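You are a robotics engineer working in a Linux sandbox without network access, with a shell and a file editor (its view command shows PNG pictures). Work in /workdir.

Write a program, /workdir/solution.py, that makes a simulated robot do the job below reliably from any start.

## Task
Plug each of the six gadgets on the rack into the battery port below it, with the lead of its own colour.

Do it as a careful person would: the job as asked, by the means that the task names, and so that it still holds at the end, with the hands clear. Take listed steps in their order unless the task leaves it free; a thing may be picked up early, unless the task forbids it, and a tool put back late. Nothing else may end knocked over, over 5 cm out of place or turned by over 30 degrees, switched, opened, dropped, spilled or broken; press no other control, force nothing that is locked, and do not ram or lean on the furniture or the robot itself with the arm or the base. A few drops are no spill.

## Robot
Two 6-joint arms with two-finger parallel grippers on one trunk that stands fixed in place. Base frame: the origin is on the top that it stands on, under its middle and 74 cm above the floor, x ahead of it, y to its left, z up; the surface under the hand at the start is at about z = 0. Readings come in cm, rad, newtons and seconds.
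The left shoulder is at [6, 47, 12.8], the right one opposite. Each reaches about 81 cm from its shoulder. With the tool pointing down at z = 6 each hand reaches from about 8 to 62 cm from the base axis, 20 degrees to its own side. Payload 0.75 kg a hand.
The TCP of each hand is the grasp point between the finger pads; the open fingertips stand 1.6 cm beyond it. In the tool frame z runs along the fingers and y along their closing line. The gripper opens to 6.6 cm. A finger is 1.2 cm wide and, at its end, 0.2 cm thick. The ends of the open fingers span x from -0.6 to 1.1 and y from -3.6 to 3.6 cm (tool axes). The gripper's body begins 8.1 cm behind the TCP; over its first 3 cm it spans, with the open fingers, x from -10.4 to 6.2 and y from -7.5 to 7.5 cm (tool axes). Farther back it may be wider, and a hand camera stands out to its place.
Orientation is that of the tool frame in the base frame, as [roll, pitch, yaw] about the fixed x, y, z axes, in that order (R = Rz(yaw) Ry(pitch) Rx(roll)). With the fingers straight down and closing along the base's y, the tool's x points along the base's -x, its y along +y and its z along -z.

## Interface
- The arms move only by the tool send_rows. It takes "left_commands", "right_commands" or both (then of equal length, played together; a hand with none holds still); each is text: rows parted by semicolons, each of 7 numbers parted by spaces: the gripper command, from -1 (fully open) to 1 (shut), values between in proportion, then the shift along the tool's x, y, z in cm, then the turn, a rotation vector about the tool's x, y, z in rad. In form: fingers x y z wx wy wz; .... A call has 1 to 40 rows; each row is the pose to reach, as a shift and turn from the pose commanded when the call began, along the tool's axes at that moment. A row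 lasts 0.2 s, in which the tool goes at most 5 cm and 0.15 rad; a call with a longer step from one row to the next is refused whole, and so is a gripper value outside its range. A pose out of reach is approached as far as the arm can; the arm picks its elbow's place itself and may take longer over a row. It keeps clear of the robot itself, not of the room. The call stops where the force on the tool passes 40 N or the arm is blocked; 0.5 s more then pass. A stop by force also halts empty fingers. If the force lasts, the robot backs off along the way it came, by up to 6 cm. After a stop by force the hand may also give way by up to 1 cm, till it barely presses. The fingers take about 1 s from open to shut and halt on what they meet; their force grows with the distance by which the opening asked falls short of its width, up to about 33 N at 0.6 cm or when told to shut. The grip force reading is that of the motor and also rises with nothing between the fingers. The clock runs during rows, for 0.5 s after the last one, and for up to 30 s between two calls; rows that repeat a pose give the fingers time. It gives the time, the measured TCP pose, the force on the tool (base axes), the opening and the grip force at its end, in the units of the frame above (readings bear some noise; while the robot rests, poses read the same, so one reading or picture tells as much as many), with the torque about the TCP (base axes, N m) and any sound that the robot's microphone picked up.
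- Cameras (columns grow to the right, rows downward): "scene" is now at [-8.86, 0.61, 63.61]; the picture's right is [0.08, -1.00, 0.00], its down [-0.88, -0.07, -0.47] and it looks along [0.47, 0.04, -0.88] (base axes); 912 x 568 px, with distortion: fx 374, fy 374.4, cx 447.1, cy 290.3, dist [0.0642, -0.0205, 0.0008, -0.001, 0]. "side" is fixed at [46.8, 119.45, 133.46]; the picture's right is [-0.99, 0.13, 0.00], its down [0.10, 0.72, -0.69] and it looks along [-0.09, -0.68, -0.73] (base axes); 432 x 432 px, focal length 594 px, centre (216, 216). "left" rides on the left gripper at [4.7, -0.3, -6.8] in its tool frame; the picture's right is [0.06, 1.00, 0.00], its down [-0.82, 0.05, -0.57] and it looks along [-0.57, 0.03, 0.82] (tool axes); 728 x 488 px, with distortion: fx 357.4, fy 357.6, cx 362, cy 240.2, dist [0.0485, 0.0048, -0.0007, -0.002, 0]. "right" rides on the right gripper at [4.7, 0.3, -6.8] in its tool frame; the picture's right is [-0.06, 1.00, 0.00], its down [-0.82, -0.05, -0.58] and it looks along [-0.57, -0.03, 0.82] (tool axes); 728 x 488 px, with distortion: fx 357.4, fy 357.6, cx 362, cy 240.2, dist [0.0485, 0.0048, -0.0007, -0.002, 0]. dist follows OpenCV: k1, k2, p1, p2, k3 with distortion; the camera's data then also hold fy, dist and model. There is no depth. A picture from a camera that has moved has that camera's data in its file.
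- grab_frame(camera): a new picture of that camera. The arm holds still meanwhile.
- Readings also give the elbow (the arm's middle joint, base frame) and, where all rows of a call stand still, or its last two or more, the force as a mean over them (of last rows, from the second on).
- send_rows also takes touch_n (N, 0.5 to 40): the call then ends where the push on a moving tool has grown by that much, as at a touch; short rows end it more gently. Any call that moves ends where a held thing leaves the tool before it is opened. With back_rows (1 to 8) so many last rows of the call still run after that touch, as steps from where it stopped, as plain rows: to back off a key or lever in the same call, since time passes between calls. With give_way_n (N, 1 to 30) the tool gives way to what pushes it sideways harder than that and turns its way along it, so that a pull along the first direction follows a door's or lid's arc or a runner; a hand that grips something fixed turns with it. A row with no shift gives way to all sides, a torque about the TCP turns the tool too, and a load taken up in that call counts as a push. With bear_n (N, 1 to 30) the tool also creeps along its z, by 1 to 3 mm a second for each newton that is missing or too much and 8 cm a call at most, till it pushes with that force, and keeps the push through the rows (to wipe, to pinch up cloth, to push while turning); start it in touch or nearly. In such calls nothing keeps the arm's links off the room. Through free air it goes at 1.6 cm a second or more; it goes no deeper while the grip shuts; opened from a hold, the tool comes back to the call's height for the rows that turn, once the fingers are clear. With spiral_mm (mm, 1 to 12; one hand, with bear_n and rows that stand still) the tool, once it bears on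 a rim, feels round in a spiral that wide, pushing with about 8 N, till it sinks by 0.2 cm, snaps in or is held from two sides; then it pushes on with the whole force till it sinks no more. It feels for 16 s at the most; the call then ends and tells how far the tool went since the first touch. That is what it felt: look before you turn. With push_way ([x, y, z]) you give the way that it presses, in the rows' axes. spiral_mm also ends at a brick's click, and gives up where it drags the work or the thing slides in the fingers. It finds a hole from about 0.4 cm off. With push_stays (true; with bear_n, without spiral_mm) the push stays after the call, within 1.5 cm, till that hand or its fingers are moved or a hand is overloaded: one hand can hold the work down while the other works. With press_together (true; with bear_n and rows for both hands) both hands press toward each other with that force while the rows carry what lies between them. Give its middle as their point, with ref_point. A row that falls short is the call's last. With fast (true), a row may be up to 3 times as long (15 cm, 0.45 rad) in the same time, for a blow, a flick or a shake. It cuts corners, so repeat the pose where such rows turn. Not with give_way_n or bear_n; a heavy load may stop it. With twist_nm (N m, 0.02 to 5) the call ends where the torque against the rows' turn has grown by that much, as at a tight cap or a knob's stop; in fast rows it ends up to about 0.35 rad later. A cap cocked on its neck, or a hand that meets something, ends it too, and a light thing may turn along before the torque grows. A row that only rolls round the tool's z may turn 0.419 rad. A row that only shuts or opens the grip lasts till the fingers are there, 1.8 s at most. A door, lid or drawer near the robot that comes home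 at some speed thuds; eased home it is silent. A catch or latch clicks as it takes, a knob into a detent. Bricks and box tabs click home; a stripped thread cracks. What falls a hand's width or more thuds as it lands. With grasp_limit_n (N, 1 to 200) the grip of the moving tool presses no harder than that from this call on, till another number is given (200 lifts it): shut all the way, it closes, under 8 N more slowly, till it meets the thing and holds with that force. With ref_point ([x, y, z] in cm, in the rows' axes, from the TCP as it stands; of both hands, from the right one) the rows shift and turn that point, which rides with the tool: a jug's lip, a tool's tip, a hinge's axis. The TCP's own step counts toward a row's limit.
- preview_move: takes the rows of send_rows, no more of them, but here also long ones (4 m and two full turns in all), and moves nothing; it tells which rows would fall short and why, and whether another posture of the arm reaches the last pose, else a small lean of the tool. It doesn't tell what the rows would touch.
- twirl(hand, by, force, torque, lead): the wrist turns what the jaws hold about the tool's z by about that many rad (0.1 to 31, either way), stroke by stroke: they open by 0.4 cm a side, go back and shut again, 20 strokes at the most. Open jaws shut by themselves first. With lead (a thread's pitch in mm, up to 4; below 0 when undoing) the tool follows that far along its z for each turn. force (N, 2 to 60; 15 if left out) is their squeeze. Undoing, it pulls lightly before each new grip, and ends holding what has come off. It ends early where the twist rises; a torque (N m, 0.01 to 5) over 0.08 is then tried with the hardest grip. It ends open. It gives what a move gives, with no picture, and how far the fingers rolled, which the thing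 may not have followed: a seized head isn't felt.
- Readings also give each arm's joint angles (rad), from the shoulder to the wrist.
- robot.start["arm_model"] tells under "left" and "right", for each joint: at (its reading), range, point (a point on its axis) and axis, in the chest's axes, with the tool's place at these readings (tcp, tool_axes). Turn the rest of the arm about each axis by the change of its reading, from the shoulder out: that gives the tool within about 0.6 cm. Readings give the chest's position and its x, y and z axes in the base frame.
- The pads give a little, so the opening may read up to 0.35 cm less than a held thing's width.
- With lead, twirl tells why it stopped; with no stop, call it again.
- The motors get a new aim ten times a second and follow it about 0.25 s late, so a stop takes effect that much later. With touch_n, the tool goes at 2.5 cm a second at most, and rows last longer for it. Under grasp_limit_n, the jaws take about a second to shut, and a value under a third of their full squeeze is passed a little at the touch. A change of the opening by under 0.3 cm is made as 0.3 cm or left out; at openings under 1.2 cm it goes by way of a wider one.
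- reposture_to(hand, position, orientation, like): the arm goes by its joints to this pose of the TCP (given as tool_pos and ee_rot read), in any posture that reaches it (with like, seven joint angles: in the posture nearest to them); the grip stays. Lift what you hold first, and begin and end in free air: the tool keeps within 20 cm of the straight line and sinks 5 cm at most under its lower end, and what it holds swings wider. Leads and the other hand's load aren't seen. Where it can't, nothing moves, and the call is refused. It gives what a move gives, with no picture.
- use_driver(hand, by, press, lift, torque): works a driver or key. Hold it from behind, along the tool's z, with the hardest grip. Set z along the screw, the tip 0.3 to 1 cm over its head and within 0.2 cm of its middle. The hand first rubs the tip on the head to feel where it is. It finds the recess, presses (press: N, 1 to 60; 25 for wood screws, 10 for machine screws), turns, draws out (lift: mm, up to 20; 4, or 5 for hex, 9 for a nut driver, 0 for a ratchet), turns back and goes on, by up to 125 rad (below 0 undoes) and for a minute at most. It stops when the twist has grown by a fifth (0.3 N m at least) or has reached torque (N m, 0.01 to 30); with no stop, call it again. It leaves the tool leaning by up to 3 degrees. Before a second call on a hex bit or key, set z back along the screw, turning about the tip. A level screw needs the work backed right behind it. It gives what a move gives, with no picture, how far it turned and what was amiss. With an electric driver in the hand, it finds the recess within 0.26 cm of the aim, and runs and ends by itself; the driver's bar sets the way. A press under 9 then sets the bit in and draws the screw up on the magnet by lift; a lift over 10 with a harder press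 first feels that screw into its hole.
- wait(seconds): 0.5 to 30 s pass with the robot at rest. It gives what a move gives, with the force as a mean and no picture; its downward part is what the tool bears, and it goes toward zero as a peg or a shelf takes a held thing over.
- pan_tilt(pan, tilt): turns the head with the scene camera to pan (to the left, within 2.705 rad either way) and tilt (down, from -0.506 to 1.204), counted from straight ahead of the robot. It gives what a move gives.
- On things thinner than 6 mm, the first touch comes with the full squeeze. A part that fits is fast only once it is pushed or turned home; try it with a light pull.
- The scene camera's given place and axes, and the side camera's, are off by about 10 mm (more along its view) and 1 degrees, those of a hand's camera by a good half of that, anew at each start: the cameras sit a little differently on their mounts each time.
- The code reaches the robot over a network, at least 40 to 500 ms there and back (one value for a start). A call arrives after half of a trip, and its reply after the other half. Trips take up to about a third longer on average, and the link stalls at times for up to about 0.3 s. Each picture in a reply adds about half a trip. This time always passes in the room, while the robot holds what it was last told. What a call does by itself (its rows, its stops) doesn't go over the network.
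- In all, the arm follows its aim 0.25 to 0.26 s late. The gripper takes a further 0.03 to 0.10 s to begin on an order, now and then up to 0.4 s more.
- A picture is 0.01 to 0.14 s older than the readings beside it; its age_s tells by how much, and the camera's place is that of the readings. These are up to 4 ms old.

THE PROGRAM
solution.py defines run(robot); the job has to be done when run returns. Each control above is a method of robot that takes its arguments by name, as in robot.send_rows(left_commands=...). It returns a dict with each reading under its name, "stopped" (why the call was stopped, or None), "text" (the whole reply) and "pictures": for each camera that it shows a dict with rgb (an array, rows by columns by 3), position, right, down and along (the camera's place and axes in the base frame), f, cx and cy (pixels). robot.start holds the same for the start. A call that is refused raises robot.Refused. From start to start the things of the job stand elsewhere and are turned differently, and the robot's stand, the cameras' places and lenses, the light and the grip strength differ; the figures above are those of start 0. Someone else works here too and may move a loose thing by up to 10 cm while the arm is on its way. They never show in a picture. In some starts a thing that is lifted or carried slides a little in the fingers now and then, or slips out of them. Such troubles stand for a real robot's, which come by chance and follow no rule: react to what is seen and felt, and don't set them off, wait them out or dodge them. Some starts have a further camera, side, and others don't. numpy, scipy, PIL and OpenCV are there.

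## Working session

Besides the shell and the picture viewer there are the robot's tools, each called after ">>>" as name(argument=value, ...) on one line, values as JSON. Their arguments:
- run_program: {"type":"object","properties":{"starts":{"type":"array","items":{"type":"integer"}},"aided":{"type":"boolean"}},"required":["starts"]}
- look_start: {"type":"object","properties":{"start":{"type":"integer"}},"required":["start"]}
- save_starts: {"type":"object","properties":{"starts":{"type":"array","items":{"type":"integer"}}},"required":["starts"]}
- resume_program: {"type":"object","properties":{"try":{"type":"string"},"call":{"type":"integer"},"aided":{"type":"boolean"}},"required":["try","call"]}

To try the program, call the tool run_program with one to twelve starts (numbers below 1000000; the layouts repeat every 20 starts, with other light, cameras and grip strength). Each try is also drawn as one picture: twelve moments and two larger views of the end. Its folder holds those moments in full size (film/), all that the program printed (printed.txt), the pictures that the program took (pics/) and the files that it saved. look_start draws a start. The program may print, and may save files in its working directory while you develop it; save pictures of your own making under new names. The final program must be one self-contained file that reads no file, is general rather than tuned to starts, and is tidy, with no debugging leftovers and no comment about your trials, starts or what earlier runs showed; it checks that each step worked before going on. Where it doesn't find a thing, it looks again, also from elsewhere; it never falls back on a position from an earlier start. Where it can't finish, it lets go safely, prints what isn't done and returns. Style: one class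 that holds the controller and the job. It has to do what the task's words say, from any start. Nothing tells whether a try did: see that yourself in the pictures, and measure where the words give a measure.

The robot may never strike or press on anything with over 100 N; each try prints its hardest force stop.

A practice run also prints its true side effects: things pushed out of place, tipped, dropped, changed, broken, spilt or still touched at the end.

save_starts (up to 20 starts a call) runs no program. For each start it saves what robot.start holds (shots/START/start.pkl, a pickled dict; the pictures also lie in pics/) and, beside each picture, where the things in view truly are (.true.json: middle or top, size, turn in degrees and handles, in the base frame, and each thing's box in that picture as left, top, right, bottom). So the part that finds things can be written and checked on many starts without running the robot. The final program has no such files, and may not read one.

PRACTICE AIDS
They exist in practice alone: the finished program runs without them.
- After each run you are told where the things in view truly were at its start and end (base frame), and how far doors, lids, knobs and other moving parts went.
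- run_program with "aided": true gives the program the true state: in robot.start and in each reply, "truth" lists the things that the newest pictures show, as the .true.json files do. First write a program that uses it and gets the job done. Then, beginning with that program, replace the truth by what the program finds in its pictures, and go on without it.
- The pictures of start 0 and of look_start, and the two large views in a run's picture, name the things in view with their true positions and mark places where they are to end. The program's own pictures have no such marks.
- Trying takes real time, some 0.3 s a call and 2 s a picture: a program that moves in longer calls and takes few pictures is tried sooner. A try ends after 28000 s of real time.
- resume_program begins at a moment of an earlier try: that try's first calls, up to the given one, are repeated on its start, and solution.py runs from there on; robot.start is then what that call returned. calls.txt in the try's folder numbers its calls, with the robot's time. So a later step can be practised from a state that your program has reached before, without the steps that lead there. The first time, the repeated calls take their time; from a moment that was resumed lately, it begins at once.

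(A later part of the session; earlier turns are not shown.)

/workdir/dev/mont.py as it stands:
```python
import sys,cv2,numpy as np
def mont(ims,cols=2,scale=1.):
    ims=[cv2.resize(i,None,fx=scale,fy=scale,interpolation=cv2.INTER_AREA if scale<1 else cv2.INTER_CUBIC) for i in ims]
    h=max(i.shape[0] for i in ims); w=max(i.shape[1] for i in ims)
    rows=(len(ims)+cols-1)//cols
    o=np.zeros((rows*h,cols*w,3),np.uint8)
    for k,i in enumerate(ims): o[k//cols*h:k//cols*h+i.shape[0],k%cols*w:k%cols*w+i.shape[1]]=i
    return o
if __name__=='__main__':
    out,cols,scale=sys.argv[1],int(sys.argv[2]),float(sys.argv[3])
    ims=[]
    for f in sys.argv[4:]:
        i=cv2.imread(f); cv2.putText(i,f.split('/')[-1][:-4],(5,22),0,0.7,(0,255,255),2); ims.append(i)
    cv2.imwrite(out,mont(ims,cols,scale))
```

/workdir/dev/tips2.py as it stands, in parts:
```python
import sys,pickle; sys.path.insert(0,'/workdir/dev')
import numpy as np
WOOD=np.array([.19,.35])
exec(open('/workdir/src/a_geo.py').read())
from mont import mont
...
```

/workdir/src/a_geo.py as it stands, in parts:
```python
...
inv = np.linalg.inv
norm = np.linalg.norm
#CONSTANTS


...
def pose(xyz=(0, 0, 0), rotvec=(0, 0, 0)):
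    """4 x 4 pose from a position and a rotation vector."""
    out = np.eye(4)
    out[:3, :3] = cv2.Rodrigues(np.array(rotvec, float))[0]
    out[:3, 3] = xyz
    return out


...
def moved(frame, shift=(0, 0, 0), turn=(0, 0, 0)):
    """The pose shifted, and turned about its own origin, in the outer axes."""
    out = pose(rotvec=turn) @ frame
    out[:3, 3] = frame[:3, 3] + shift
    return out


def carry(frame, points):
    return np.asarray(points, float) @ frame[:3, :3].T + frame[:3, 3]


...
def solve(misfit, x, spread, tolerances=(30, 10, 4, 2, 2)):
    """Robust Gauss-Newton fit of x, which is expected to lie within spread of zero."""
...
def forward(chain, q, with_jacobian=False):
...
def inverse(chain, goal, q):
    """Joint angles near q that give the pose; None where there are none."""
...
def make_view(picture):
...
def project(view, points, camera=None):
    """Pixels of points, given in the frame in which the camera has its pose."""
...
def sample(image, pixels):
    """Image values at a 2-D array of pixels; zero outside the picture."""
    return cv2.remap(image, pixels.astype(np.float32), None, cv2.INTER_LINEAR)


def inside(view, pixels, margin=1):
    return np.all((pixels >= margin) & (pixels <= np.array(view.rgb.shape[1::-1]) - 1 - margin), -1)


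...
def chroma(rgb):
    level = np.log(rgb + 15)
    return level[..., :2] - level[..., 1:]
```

View /tmp/m0.png

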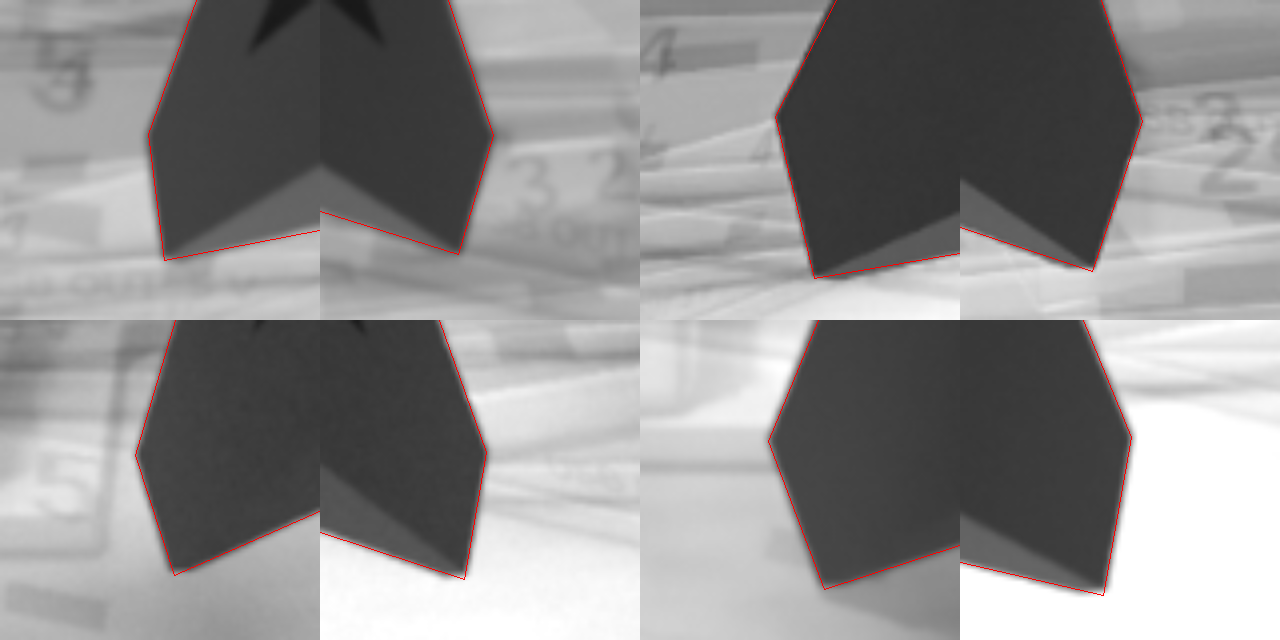

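```bash
cd /workdir
cat > src/consts.py <<'E'

# Colours as (log red/green, log green/blue), with that of the table top for reference.
HUES = {'orange': (0.68, 0.87), 'red': (1.1, 0.1), 'blue': (-0.47, -0.54),
        'white': (0.02, 0.05), 'green': (-0.8, 0.58), 'yellow': (0.15, 1.25)}
WOOD = np.array([0.19, 0.35])

# The rack: for each gadget its own port and the battery port below it.
PORT_Y = (18.3, 11.9, 4.3, -3.0, -10.3, -17.5)
BATTERY_PORTS = {colour: np.array([0.0, y, 2.9]) for colour, y in zip(HUES, PORT_Y)}
GADGET_PORTS = {colour: BATTERY_PORTS[colour] + (3.7, 0, up) for colour, up in zip(HUES, (6, 5, 5, 5.2, 5, 5.8))}
GADGET_PLUGS = dict(zip(HUES, ('round', 'narrow', 'narrow', 'narrow', 'narrow', 'round')))
PORT_SIZES = {'wide': (1.33, 0.555), 'narrow': (0.94, 0.35), 'round': (0.65, 0.65)}
# Strokes of the numerals over the battery ports, in tenths of a millimetre.
NUMERAL_RISE = 1.935
NUMERALS = (
    ((-40, 31), (1, 47), (1, -41), (-38, -41), (27, -41)),
    ((-34, 30), (-25, 42), (-4, 47), (17, 41), (26, 25), (17, 6), (-21, -20), (-35, -41), (30, -41)),
    ((-33, 32), (-20, 44), (-1, 47), (19, 41), (26, 27), (15, 10), (-8, 4), (17, -3), (28, -20), (19, -37),
     (-2, -42), (-23, -38), (-35, -26)),
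    ((14, -41), (14, 47), (5, 47), (-40, -19), (33, -19)),
    ((27, 48), (-27, 48), (-31, 5), (2, 14), (22, 5), (30, -14), (21, -36), (-1, -43), (-22, -39), (-33, -27)),
    ((24, 37), (0, 47), (-22, 38), (-33, 10), (-31, -20), (-20, -38), (0, -43), (20, -35), (26, -15), (19, 5),
     (0, 12), (-30, -2)))
FACE_CELL = 0.03

# Plugs: length, width and height of the body, and length of the metal tip.
BODIES = {'wide': (3.3, 1.7, 1.2), 'narrow': (3.4, 1.4, 1.2), 'round': (3.4, 1.3, 1.2)}
TIP_LENGTHS = {'wide': 1.2, 'narrow': 0.8, 'round': 1.2}
EDGE_RADIUS = 0.15

# An open finger in the tool frame: the middle of its tip, and its outline as the hand camera sees it.
FINGERTIP = np.array([0.47, 3.3, 1.62])
FINGER_OUTLINE = FINGERTIP + np.array([(-1.03, 0, -3), (-0.51, 0, 0), (0.51, 0, 0), (1.03, 2, -3)])
E
cat > src/b_see.py <<'E'


def likeness(rgb, colour, wood):
    """How far colours lie on the way from that of the table (0) to the named one (1)."""
    way = HUES[colour] - WOOD
    off = (chroma(rgb) - wood) / (way @ way)
    return off @ way - np.abs(off @ (-way[1], way[0]))


def colour_map(view, colour):
    """For each pixel, from 0 to 1, whether it shows the named colour."""
    rgb = cv2.GaussianBlur(view.rgb, (0, 0), 0.8)
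    share = np.clip(likeness(rgb, colour, view.wood) * 4 - 1, 0, 1)
    if colour == 'white':
        share *= np.clip((rgb[..., 1] - 50) / 30, 0, 1)
    return share.astype(np.float32)


# ------------------------------------------------------------------------------------------------------- plugs

def spot_plugs(view, colour, middle, reach, count=4):
    """Likely plugs of a colour that lie level, within reach (x, y) of a point and at its height, best first."""
    cell = 0.2
    xs, ys = (np.arange(-r - 5, r + 5, cell) + m for r, m in zip(reach, middle))
    grid = np.stack(np.meshgrid(xs, ys, middle[2], indexing='ij'), -1)[:, :, 0]
    plan = sample(colour_map(view, colour), project(view, grid))
    x, y = np.mgrid[-22:23, -22:23] * cell
    yaws = np.arange(-18, 18) * np.pi / 18
    scores = []
    for yaw in yaws:
        along, across = x * np.cos(yaw) + y * np.sin(yaw), np.abs(y * np.cos(yaw) - x * np.sin(yaw))
        body = (np.abs(along) < 1.5) & (across < 0.55)
        sides = (np.abs(along) < 2.5) & (np.abs(across - 1.6) < 0.3)
        cord = (np.abs(along + 2.9) < 0.6) & (across < 0.3)
        ahead = (np.abs(along - 3.1) < 0.6) & (across < 0.5)
        kernel = sum(weight * part / part.sum() for weight, part in ((1, body), (-1, sides), (0.3, cord), (-0.3, ahead)))
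        scores.append(cv2.filter2D(plan, -1, kernel, borderType=cv2.BORDER_CONSTANT))
    best, which = np.max(scores, 0), np.argmax(scores, 0)
    best[np.any(np.abs(grid - middle)[..., :2] > reach, -1)] = 0
    found = []
    while len(found) < count and best.max() > 0.35:
        at = np.unravel_index(best.argmax(), best.shape)
        found.append(SimpleNamespace(pose=pose(grid[at], (0, 0, yaws[which[at]])), score=best[at]))
        best[norm(grid - grid[at], axis=-1) < 2.5] = 0
    return found


def plug_outline(size, eye):
    """Points on the outline of a plug's body seen from the eye, with outward and lengthwise directions."""
    half = np.array(size) / 2 - EDGE_RADIUS
    rows = []
    for axis, signs in product(range(3), product((-1, 1), repeat=2)):
        corner = np.insert(signs, axis, 0)
        if np.sum(corner * eye > half) != 1:
            continue
        way, pieces = np.eye(3)[axis], int(half[axis] / 0.13)
        for place in (np.arange(pieces) + 0.5) / pieces * 2 - 1:
            point = (corner + way * place) * half
            out = np.cross(way, point - eye)
            out *= np.sign(out @ corner) / norm(out)
            rows.append((point + out * EDGE_RADIUS, out, way))
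    points, outward, lengthwise = np.moveaxis(rows, 1, 0)
    sleeve = np.outer(-size[0] / 2 - np.arange(0, 2, 0.2), (1, 0, 0)) - eye
    sights = (points - eye) / norm(points - eye, axis=1, keepdims=True)
    free = norm(np.cross(sights[:, None], sleeve), axis=-1).min(1) > 0.4
    return points[free], outward[free], lengthwise[free]


def plug_edges(view, colour, plug, outline, span):
    """How far outside each outline point the plug's colour ends, and how plainly."""
    points, outward, lengthwise = (part[:, None, None] for part in outline)
    step, window = 0.01, 18
    offsets = np.arange(-round(span / step) - window, round(span / step) + window + 1) * step
    strips = points + outward * offsets[:, None] + lengthwise * np.linspace(-0.1, 0.1, 5)[:, None, None]
    pixels = project(view, carry(plug, strips))
    profile = sample(view.rgb, pixels.reshape(-1, len(offsets), 2)).reshape(*strips.shape).mean(1)
    profile = cv2.GaussianBlur(profile, (13, 1), 2)
    share = np.clip(likeness(profile, colour, view.wood) * 2, 0, 1)
    if colour == 'white':
        blue = profile[..., 2]
        share = np.clip(blue / np.percentile(blue[:, :window], 70) * 1.4, 0, 1) * (1 + share) / 2
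    total = np.cumsum(share, 1)
    drop = (2 * total[:, window:-window] - total[:, :-2 * window] - total[:, 2 * window:]) / window
    change = norm(np.gradient(np.sqrt(profile + 15), axis=1), axis=-1)[:, window:-window]
    best = np.argmax(np.maximum(drop, 0) ** 2 * change, 1)
    plain = drop[np.arange(len(best)), best] * inside(view, pixels).all((1, 2))
    return offsets[window + best], plain
E
cat > dev/build.py <<'E'
import sys,os
def source(*extra):
    d='/workdir/src/'
    s=open(d+'a_geo.py').read().replace('#CONSTANTS\n',open(d+'consts.py').read())
    for f in ('b_see.py','b_rack.py','c_job.py'):
        if os.path.exists(d+f): s+=open(d+f).read()
    for f in extra: s+='\n\n'+open(f).read()
    return s
if __name__=='__main__':
    open('/workdir/solution.py','w').write(source(*sys.argv[1:])); compile(source(*sys.argv[1:]),'solution.py','exec')
E
cat > dev/lib.py <<'E'
import sys,pickle,time,json,glob; sys.path.insert(0,'/workdir/dev')
from build import source
from mont import mont
open('/tmp/sol_lib.py','w').write(source())
exec(compile(source(),'/tmp/sol_lib.py','exec'))
np.set_printoptions(precision=2,suppress=True,linewidth=200)
def crop(view,centre,half,pts=(),zoom=4,flip=True,gain=1):
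    c=np.round(centre).astype(int)
    im=cv2.warpAffine(np.clip(view.rgb[:,:,::-1]*gain,0,255).astype(np.uint8),np.array([[zoom,0,(half-c[0])*zoom],[0,zoom,(half-c[1])*zoom]],float),(int(2*half*zoom),)*2,flags=cv2.INTER_CUBIC)
    for P,col in pts:
        for p in np.reshape(P,(-1,2)): cv2.circle(im,tuple(np.round((p-c+half)*zoom).astype(int)),1,col,-1)
    return im[::-1,::-1].copy() if flip else im
def label(im,t,sc=.5):
    cv2.putText(im,t,(3,15),0,sc,(0,255,255),1); return im
E
cat > dev/pl1.py <<'E'
from lib import *
ims=[]
for s in (0,3,8,11):
  L=pickle.load(open(f'runs/004_start{s}/log.pkl','rb'))
  for k,d in enumerate(L):
    if d['tag'] not in('top','side'): continue
    v=make_view(d['pic'])
    for c in (('green','blue','orange') if d['cam']=='left' else ('red','white','yellow')):
      mid=v.pose[:3,3]+v.pose[:3,2]*10; mid[2]=1.2
      for f in spot_plugs(v,c,mid,(9,9),2):
        if f.score<.8: continue
        T=f.pose; x=np.zeros(7)
        P=lambda x:moved(T,x[:3],[0,0,x[3]]); S=lambda x:np.array([3.3,1.5,1.2])+x[4:]
        for span in(.8,.5,.25,.12):
            o=plug_outline(S(x),carry(inv(P(x)),v.pose[:3,3])); off,pl=plug_edges(v,c,P(x),o,span); ok=pl>.25
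            if ok.sum()<8: break
            uv=project(v,carry(P(x),o[0]+o[1]*off[:,None])); n=project(v,carry(P(x),o[0]+o[2]*.01))-project(v,carry(P(x),o[0])); n=n[:,::-1]*[1,-1]/norm(n,axis=1)[:,None]; s0=S(x)
            g=lambda x:np.sum((project(v,carry(P(x),o[0]*S(x)/s0))-uv)*n,1)[ok]
            x=solve(g,x,[2,2,1,.3,.001,.3,.2],(span*12,)*3)
        e=g(x); q=np.sum(np.abs(e)<1.5)/len(ok)
        if q<.7: continue
        print(s,k,d['tag'],c,round(f.score,2),S(x),P(x)[2,3].round(2),round(q,2))
        tip=[(1.65+t,0,.0) for t in(.6,.8,1,1.2)]
        ims.append(label(crop(v,project(v,P(x)[:3,3]),100,[(uv[ok],(255,0,255)),(project(v,carry(P(x),o[0])),(255,255,0)),(project(v,carry(P(x),tip)),(0,0,255))],1.5),f'{s} {k}'))
cv2.imwrite('/tmp/m0.png',mont(ims[:30],6,1))
E
python3 dev/pl1.py
```

```text
0 14 top green 1.18 [3.3  1.98 1.18] -2.62 0.95Traceback (most recent call last):
  File "/workdir/dev/pl1.py", line 20, in <module>
    e=g(x); q=np.sum(np.abs(e)<1.5)/len(ok)
  File "/workdir/dev/pl1.py", line 18, in <lambda>
    g=lambda x:np.sum((project(v,carry(P(x),o[0]*S(x)/s0))-uv)*n,1)[ok]
                       ~~~~~~~~~~~~~~~~~~~~~~~~~~~~~~~~~~~^~~
ValueError: operands could not be broadcast together with shapes (23,2) (33,2) 
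```

View /tmp/m0.png

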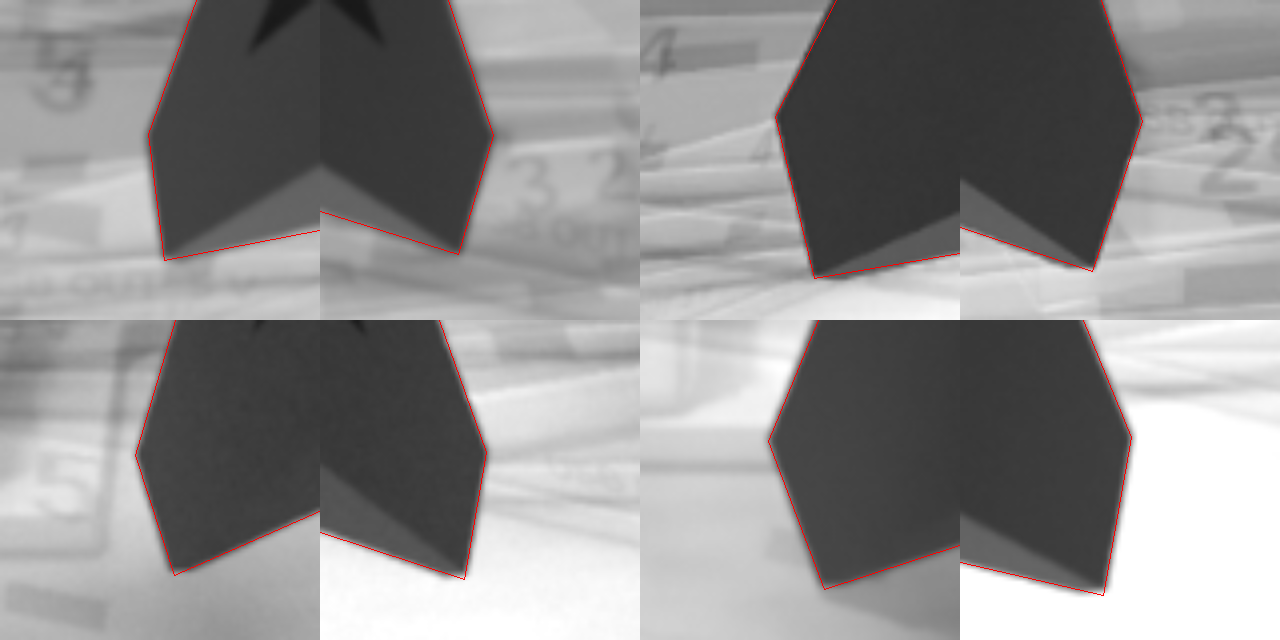

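```bash
cd /workdir; python3 - <<'E'
s=open('dev/pl1.py').read()
s=s.replace("ims=[]","ims=[]; D={(d['s'],d['h']):d for d in pickle.load(open('dev/cal.pkl','rb'))}")
s=s.replace("v=make_view(d['pic'])","v=make_view(d['pic']); h=d['cam']; C=D[s,h]; q=inverse(C['ch'],v.given@inv(C['M']),np.array(d[h+'_joint angles'])[C['ch'].joints]); v.pose=pose([0,0,.8-C['x'][2]])@forward(C['ch'],q+C['x'][4:10])@C['m']")
s=s.replace("e=g(x); q","if ok.sum()<8: continue\n        e=g(x); q").replace("[2,2,1,.3,.001,.3,.2]","[2,2,.001,.3,.3,.3,.05]")
open('dev/pl1.py','w').write(s)
E
python3 dev/pl1.py
```

```text
0 14 top green 1.18 [2.76 1.68 1.2 ] 1.2 0.97
0 14 top green 0.82 [3.3  0.26 1.2 ] 1.2 0.74
0 14 top blue 1.19 [2.79 1.65 1.2 ] 1.2 1.0
0 15 top green 1.18 [2.74 1.68 1.19] 1.2 1.0
0 15 top green 1.11 [2.77 1.37 1.2 ] 1.2 0.93
0 15 top blue 1.21 [2.74 1.7  1.2 ] 1.2 1.0
0 15 top blue 1.14 [2.78 1.35 1.2 ] 1.2 1.0
0 16 side green 1.19 [2.81 1.39 1.21] 1.2 1.0
0 16 side orange 1.25 [2.86 1.57 1.21] 1.2 1.0
0 17 side green 1.11 [2.82 1.65 1.22] 1.2 1.0
0 17 side blue 1.21 [2.81 1.69 1.22] 1.2 1.0
0 17 side blue 0.88 [2.35 1.38 1.21] 1.2 0.88
0 33 side red 1.12 [2.89 1.78 1.2 ] 1.2 1.0
0 33 side yellow 0.97 [2.92 1.77 1.21] 1.2 1.0
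0 33 side yellow 0.89 [ 3.31 -0.97  1.09] 1.2 0.84
3 14 top green 1.15 [2.74 1.67 1.2 ] 1.2 1.0
3 14 top green 0.81 [3.3  0.38 1.2 ] 1.2 0.83
3 14 top blue 1.14 [2.15 1.63 1.21] 1.2 0.74
3 15 top green 1.2 [2.69 1.67 1.19] 1.2 1.0
3 15 top green 0.98 [2.77 1.39 1.2 ] 1.2 1.0
3 15 top blue 1.15 [1.91 1.34 1.2 ] 1.2 0.76
3 15 top orange 0.89 [2.78 1.65 1.19] 1.2 0.77
3 16 side orange 1.25 [2.78 1.71 1.19] 1.2 1.0
3 16 side orange 1.23 [2.85 1.31 1.2 ] 1.2 1.0
3 17 side green 1.06 [2.81 1.46 1.2 ] 1.2 0.9
3 17 side green 0.96 [ 3.31 -1.02  1.09] 1.2 0.76
3 17 side blue 1.21 [2.72 1.41 1.2 ] 1.2 0.83
3 17 side orange 0.92 [2.78 1.82 1.25] 1.2 0.97
3 32 top yellow 1.01 [1.82 1.67 1.19] 1.2 0.77
3 33 side red 1.03 [2.89 1.79 1.21] 1.2 1.0
3 33 side red 0.95 [ 3.3  -0.59  1.14] 1.2 0.79
3 33 side yellow 1.11 [ 3.3  -1.25  1.05] 1.2 0.92
3 34 side yellow 1.07 [2.8  1.61 1.38] 1.2 0.81
8 14 top green 1.07 [2.77 1.69 1.2 ] 1.2 0.97
8 14 top blue 1.16 [2.8  1.65 1.2 ] 1.2 1.0
8 14 top orange 0.85 [1.9  1.68 1.21] 1.2 0.76
8 15 top green 1.2 [2.75 1.7  1.2 ] 1.2 1.0
8 15 top blue 1.14 [2.78 1.33 1.21] 1.2 1.0
8 15 top orange 1.21 [2.78 1.69 1.19] 1.2 1.0
8 16 side orange 1.25 [2.87 1.42 1.19] 1.2 0.9
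8 16 side orange 1.12 [2.84 1.79 1.22] 1.2 0.87
8 17 side green 1.14 [2.85 1.67 1.22] 1.2 0.97
8 17 side green 1.1 [2.79 1.56 1.2 ] 1.2 0.93
8 17 side blue 1.22 [2.83 1.7  1.23] 1.2 1.0
8 33 side red 1.13 [2.77 1.64 1.2 ] 1.2 0.7
8 33 side yellow 1.1 [2.76 1.56 1.21] 1.2 1.0
8 33 side yellow 0.92 [ 3.31 -0.72  1.13] 1.2 0.71
11 14 top green 0.93 [2.83 1.49 1.19] 1.2 0.9
11 14 top blue 1.17 [2.79 1.74 1.2 ] 1.2 1.0
11 15 top green 1.2 [2.76 1.67 1.21] 1.2 0.97
11 15 top green 0.82 [2.76 1.67 1.21] 1.2 0.87
11 15 top blue 1.18 [2.78 1.65 1.2 ] 1.2 1.0
11 15 top blue 1.13 [2.81 1.43 1.2 ] 1.2 0.97
11 16 side green 1.17 [2.94 0.87 1.17] 1.2 0.92
11 16 side green 1.09 [2.88 1.32 1.18] 1.2 0.86
11 16 side orange 0.99 [2.85 1.93 1.22] 1.2 1.0
11 17 side blue 1.17 [2.84 1.69 1.23] 1.2 1.0
11 32 top red 1.23 [2.75 1.7  1.2 ] 1.2 0.97
11 33 side red 1.23 [2.83 1.72 1.22] 1.2 1.0
11 33 side yellow 1.07 [3.3  0.23 1.15] 1.2 0.92
11 33 side yellow 0.91 [3.3  0.22 1.16] 1.2 0.92
11 34 side red 1.01 [2.91 1.44 1.28] 1.2 0.77
11 34 side red 1.0 [ 3.31 -1.31  1.02] 1.2 0.88
11 34 side white 0.99 [2.41 1.77 1.24] 1.2 0.79
```

View /tmp/m0.png

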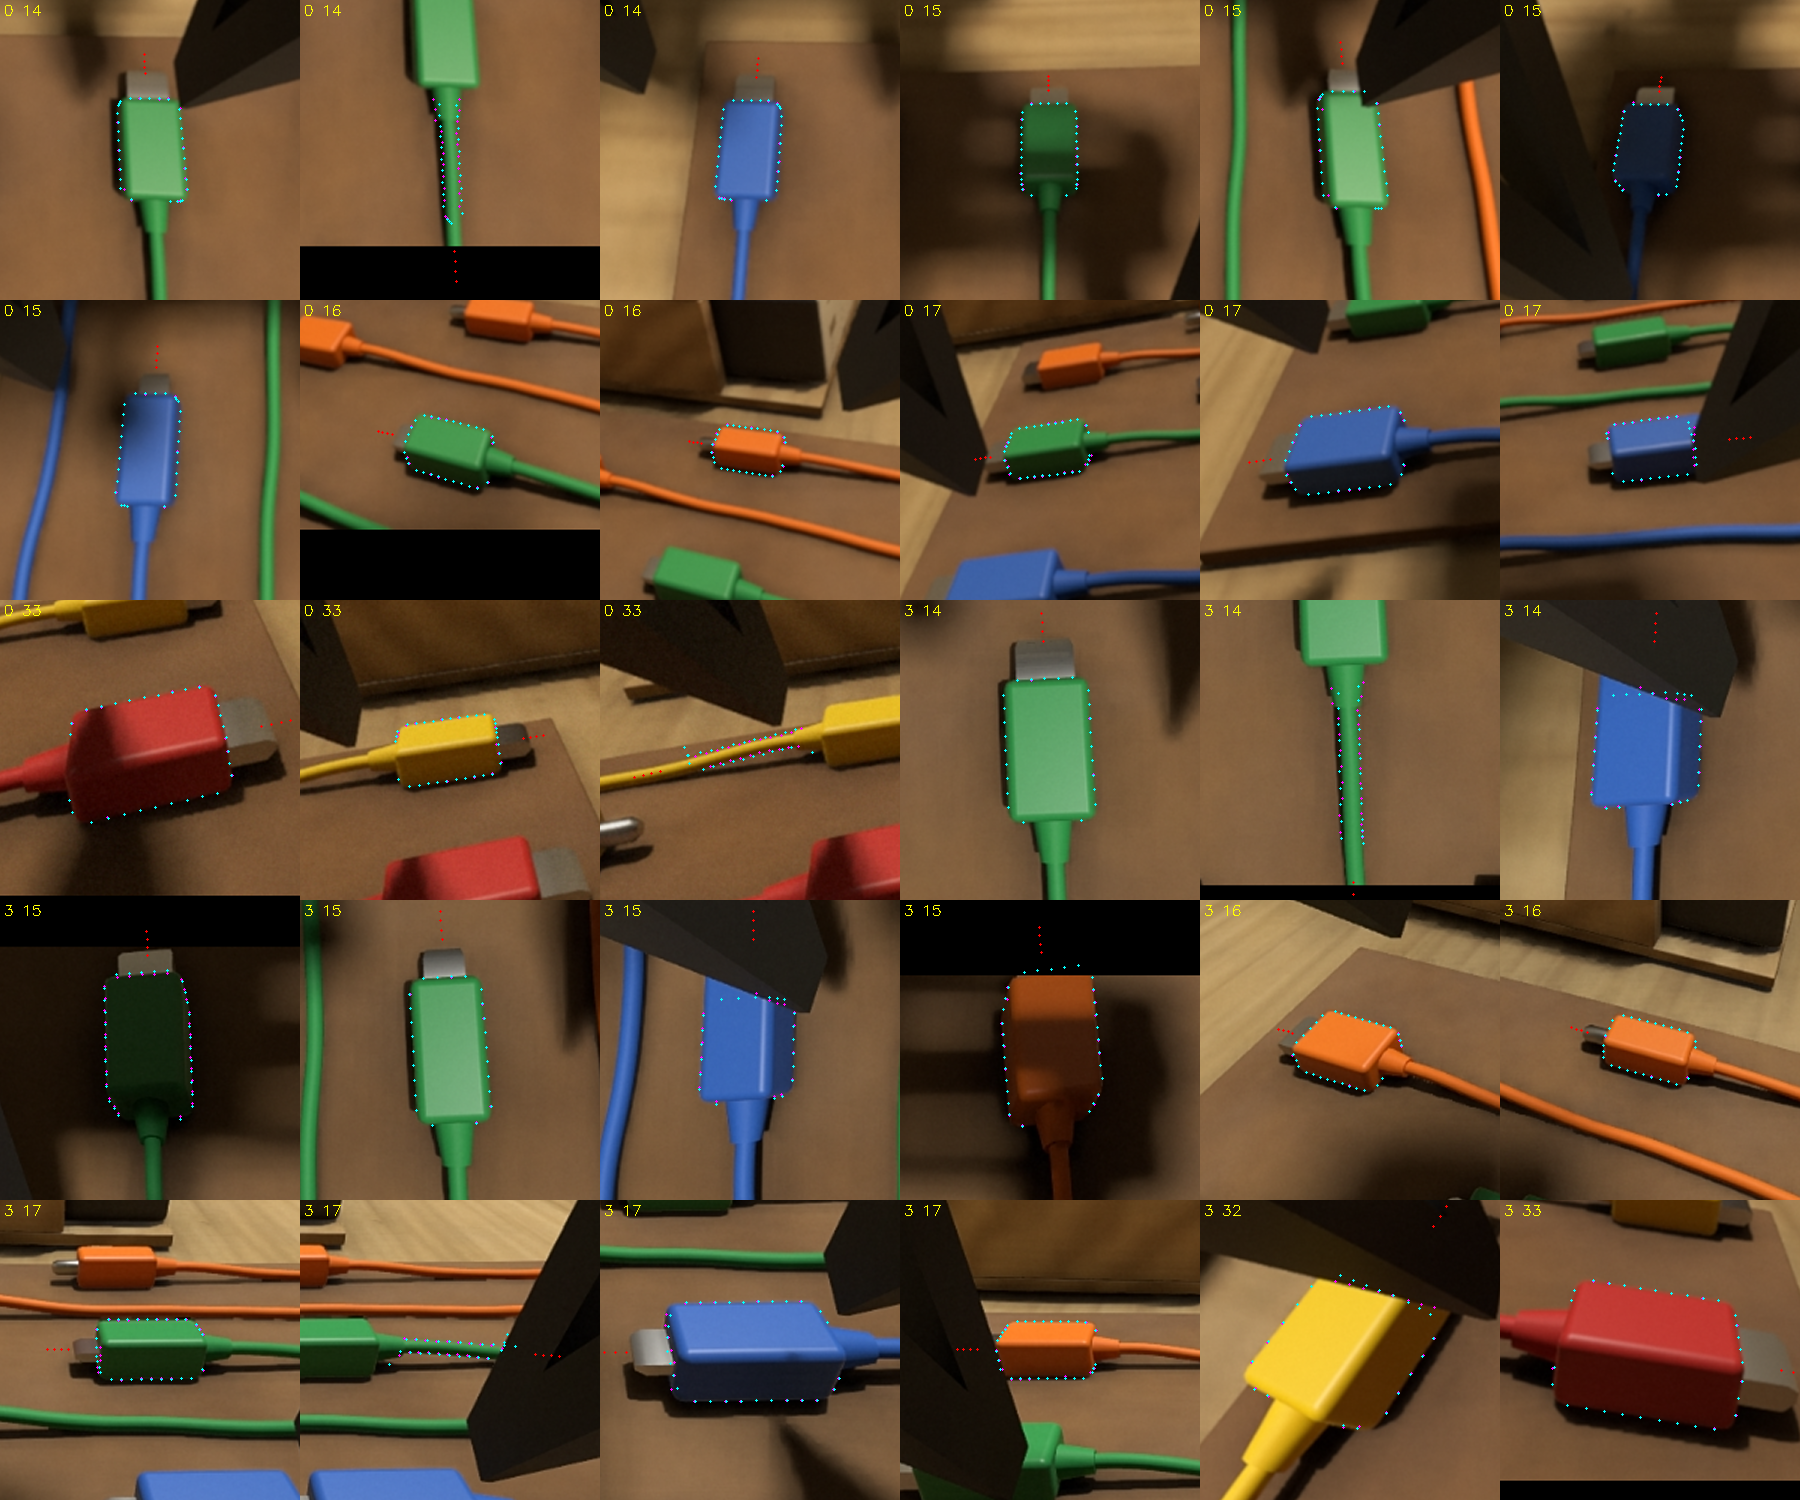

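```bash
cd /workdir; cut -c1-210 runs/003_start0/printed.txt | tail -42; python3 - <<'E'
import pickle
L=pickle.load(open('runs/003_start0/log.pkl','rb'))
print([t for t in L[12]['truth'] if 'green' in t['name']])
print(L[8].get('text'))
E
```

```text
    {'name': 'green lead', 'centre': [32.2, 32.8, 0.9], 'corners': [[43.9, 33.5, 1.2], [24.4, 33.8, 0.8], [24.6, 31.6, 0.8], [43.9, 33.5, 1.2]], 'top_z': 1.2}
    {'name': 'green wide plug', 'centre': [45.9, 33.4, 1.2], 'size': [1.7, 1.2, 4.5], 'yaw': -93.0, 'tilt': 90, 'foot_top_z': [0.6, 1.8]}
    {'name': 'green narrow plug', 'centre': [38.2, 31.1, 1.2], 'size': [1.4, 1.2, 4.2], 'yaw': -90.0, 'tilt': 90, 'foot_top_z': [0.6, 1.8]}
mv t=69.1 left p=[44.64 34.12 11.14] err=[-0.36  0.12 -0.86] rerr=[-0.3  1.1 -0.3] F=[0.3, -0.6, -3.7] w=1.58 gf=32.6 stop=None pics=[]
    {'name': 'green lead', 'centre': [32.6, 34.2, 3.8], 'corners': [[26.0, 36.6, 1.2], [25.7, 34.1, 0.8], [43.0, 34.1, 10.0], [43.0, 34.1, 10.0]], 'top_z': 10.0}
    {'name': 'green wide plug', 'centre': [45.0, 34.0, 10.0], 'size': [1.7, 1.2, 4.5], 'yaw': -93.0, 'tilt': 89, 'foot_top_z': [9.4, 10.7]}
    {'name': 'green narrow plug', 'centre': [38.6, 31.1, 1.2], 'size': [1.4, 1.2, 4.2], 'yaw': -97.0, 'tilt': 90, 'foot_top_z': [0.6, 1.8]}
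58.15717053413391
mv t=71.4 left p=[34.95 34.32 24.49] err=[-0.05  0.32 -0.51] rerr=[-0.1  0.9 -0.1] F=[0.6, -0.1, -3.6] w=1.58 gf=32.9 stop=None pics=[]
    {'name': 'green lead', 'centre': [29.6, 34.2, 11.0], 'corners': [[25.9, 36.5, 6.9], [25.9, 36.4, 6.4], [36.9, 30.5, 2.2], [36.9, 30.5, 2.2]], 'top_z': 23.4}
    {'name': 'green wide plug', 'centre': [35.5, 34.5, 23.4], 'size': [1.7, 1.2, 4.5], 'yaw': -91.0, 'tilt': 90, 'foot_top_z': [22.8, 24.0]}
    {'name': 'green narrow plug', 'centre': [38.7, 30.0, 1.7], 'size': [1.4, 1.2, 4.2], 'yaw': 164.0, 'tilt': 74, 'foot_top_z': [0.4, 2.9]}
mv t=73.5 left p=[32.71 32.57 39.97] err=[-0.29  0.57 -0.03] rerr=[-0.4  0.1 -0.3] F=[-3.1, 2.4, -6.7] w=1.58 gf=32.9 stop=None pics=[]
    {'name': 'green lead', 'centre': [23.9, 34.0, 25.1], 'corners': [[18.6, 33.8, 9.9], [18.6, 33.8, 9.9], [31.2, 32.5, 38.9], [31.2, 32.5, 38.9]], 'top_z': 38.9}
    {'name': 'green wide plug', 'centre': [33.3, 32.6, 38.9], 'size': [1.7, 1.2, 4.5], 'yaw': -89.0, 'tilt': 91, 'foot_top_z': [38.3, 39.6]}
    {'name': 'green narrow plug', 'centre': [18.0, 33.8, 8.0], 'size': [1.4, 1.2, 4.2], 'yaw': 88.0, 'tilt': 18, 'foot_top_z': [5.8, 10.2]}
mv t=75.6 left p=[29.66 15.39 40.13] err=[-0.34  0.39  0.13] rerr=[ 0.1 -0.1 -0.6] F=[-3.9, 6.5, -8.2] w=1.58 gf=33.5 stop=None pics=[]
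    {'name': 'green lead', 'centre': [24.1, 10.9, 24.8], 'corners': [[25.6, 14.7, 37.6], [24.2, 3.8, 10.3], [24.2, 3.8, 10.3], [28.0, 15.0, 39.0]], 'top_z': 39.0}
    {'name': 'green wide plug', 'centre': [30.1, 15.0, 39.0], 'size': [1.7, 1.2, 4.5], 'yaw': -89.0, 'tilt': 91, 'foot_top_z': [38.4, 39.7]}
    {'name': 'green narrow plug', 'centre': [24.4, 2.9, 8.6], 'size': [1.4, 1.2, 4.2], 'yaw': 112.0, 'tilt': 28, 'foot_top_z': [6.3, 10.8]}
mv t=76.7 left p=[29.69 15.38 40.18] err=[-0.31 15.38  0.18] rerr=[-0.1 -0.2 -0.2] F=[-2.3, 5.3, -5.2] w=1.58 gf=32.8 stop=None pics=[]
    {'name': 'green lead', 'centre': [24.1, 18.6, 24.6], 'corners': [[23.3, 21.7, 8.5], [23.3, 21.6, 8.9], [25.4, 15.1, 37.2], [28.0, 15.0, 39.0]], 'top_z': 39.0}
    {'name': 'green wide plug', 'centre': [30.1, 15.0, 39.0], 'size': [1.7, 1.2, 4.5], 'yaw': -89.0, 'tilt': 92, 'foot_top_z': [38.4, 39.7]}
    {'name': 'green narrow plug', 'centre': [23.4, 22.1, 6.6], 'size': [1.4, 1.2, 4.2], 'yaw': 89.0, 'tilt': 13, 'foot_top_z': [4.4, 8.9]}
mv t=79.1 left p=[28.14 15.06 32.61] err=[ 0.14 15.06 -0.39] rerr=[0.7 0.2 0.1] F=[4.5, -6.9, 4.9] w=1.58 gf=32.6 stop=None pics=[]
    {'name': 'green lead', 'centre': [21.2, 18.3, 18.4], 'corners': [[19.2, 22.4, 15.3], [19.2, 22.4, 15.3], [26.3, 14.7, 31.4], [26.7, 14.7, 31.4]], 'top_z': 31.4}
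    {'name': 'green wide plug', 'centre': [28.7, 14.7, 31.5], 'size': [1.7, 1.2, 4.5], 'yaw': -90.0, 'tilt': 92, 'foot_top_z': [30.8, 32.2]}
    {'name': 'green narrow plug', 'centre': [22.7, 17.7, 2.0], 'size': [1.4, 1.2, 4.2], 'yaw': 94.0, 'tilt': 24, 'foot_top_z': [-0.3, 4.3]}
mv t=82.4 left p=[20.   15.08 24.66] err=[ 0.   15.08 -0.34] rerr=[ 0.6  0.1 -0.1] F=[1.9, -7.2, 2.6] w=1.58 gf=33.4 stop=None pics=[]
    {'name': 'green lead', 'centre': [13.1, 16.7, 11.2], 'corners': [[8.3, 18.4, 8.2], [8.3, 18.3, 7.2], [18.7, 14.7, 23.5], [19.6, 17.4, 1.5]], 'top_z': 23.5}
    {'name': 'green wide plug', 'centre': [20.7, 14.6, 23.6], 'size': [1.7, 1.2, 4.5], 'yaw': -91.0, 'tilt': 92, 'foot_top_z': [22.9, 24.3]}
    {'name': 'green narrow plug', 'centre': [21.4, 17.7, 1.0], 'size': [1.4, 1.2, 4.2], 'yaw': -173.0, 'tilt': 76, 'foot_top_z': [-0.2, 2.2]}
mv t=86.1 left p=[17.02 19.15 11.82] err=[ 0.02 15.15 -0.18] rerr=[ 0.3 -0.2  0.1] F=[2.1, -6.2, 0.0] w=1.58 gf=32.6 stop=None pics=[]
    {'name': 'green lead', 'centre': [9.7, 18.8, 4.7], 'corners': [[4.0, 19.8, 6.4], [3.8, 19.3, 4.3], [19.2, 17.6, 0.9], [19.2, 17.6, 0.9]], 'top_z': 10.6}
    {'name': 'green wide plug', 'centre': [17.7, 18.6, 10.7], 'size': [1.7, 1.2, 4.5], 'yaw': -92.0, 'tilt': 92, 'foot_top_z': [10.0, 11.4]}
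    {'name': 'green narrow plug', 'centre': [21.1, 17.7, 0.8], 'size': [1.4, 1.2, 4.2], 'yaw': -175.0, 'tilt': 87, 'foot_top_z': [0.0, 1.6]}
mv t=89.6 left p=[28.76 20.42  8.07] err=[-0.24 15.42  0.07] rerr=[ 0.1 -0.1  0. ] F=[-3.9, 3.2, -0.3] w=1.58 gf=33.1 stop=None pics=[]
    {'name': 'green lead', 'centre': [16.0, 19.6, 2.1], 'corners': [[9.0, 21.4, 0.4], [8.9, 18.2, 0.2], [27.3, 20.1, 6.9], [27.3, 20.1, 6.9]], 'top_z': 6.9}
    {'name': 'green wide plug', 'centre': [29.3, 20.0, 6.9], 'size': [1.7, 1.2, 4.5], 'yaw': -93.0, 'tilt': 91, 'foot_top_z': [6.3, 7.6]}
    {'name': 'green narrow plug', 'centre': [21.1, 17.6, 0.6], 'size': [1.4, 1.2, 4.2], 'yaw': -78.0, 'tilt': 90, 'foot_top_z': [0.0, 1.2]}
mv t=93.7 right p=[30.57 -9.97 11.91] err=[-0.43  0.03 -0.09] rerr=[-0.3  0.4  0.7] F=[-4.2, -4.3, 0.7] w=6.6 gf=0.1 stop=None pics=[]
105.84782934188843
[{'name': 'green lead', 'centre': [24.1, 10.9, 24.8], 'corners': [[25.6, 14.7, 37.6], [24.2, 3.8, 10.3], [24.2, 3.8, 10.3], [28.0, 15.0, 39.0]], 'top_z': 39.0}, {'name': 'green wide plug', 'centre': [30.1, 15.0, 39.0], 'size': [1.7, 1.2, 4.5], 'yaw': -89.0, 'tilt': 91, 'foot_top_z': [38.4, 39.7]}, {'name': 'green narrow plug', 'centre': [24.4, 2.9, 8.6], 'size': [1.4, 1.2, 4.2], 'yaw': 112.0, 'tilt': 28, 'foot_top_z': [6.3, 10.8]}]
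taken
```

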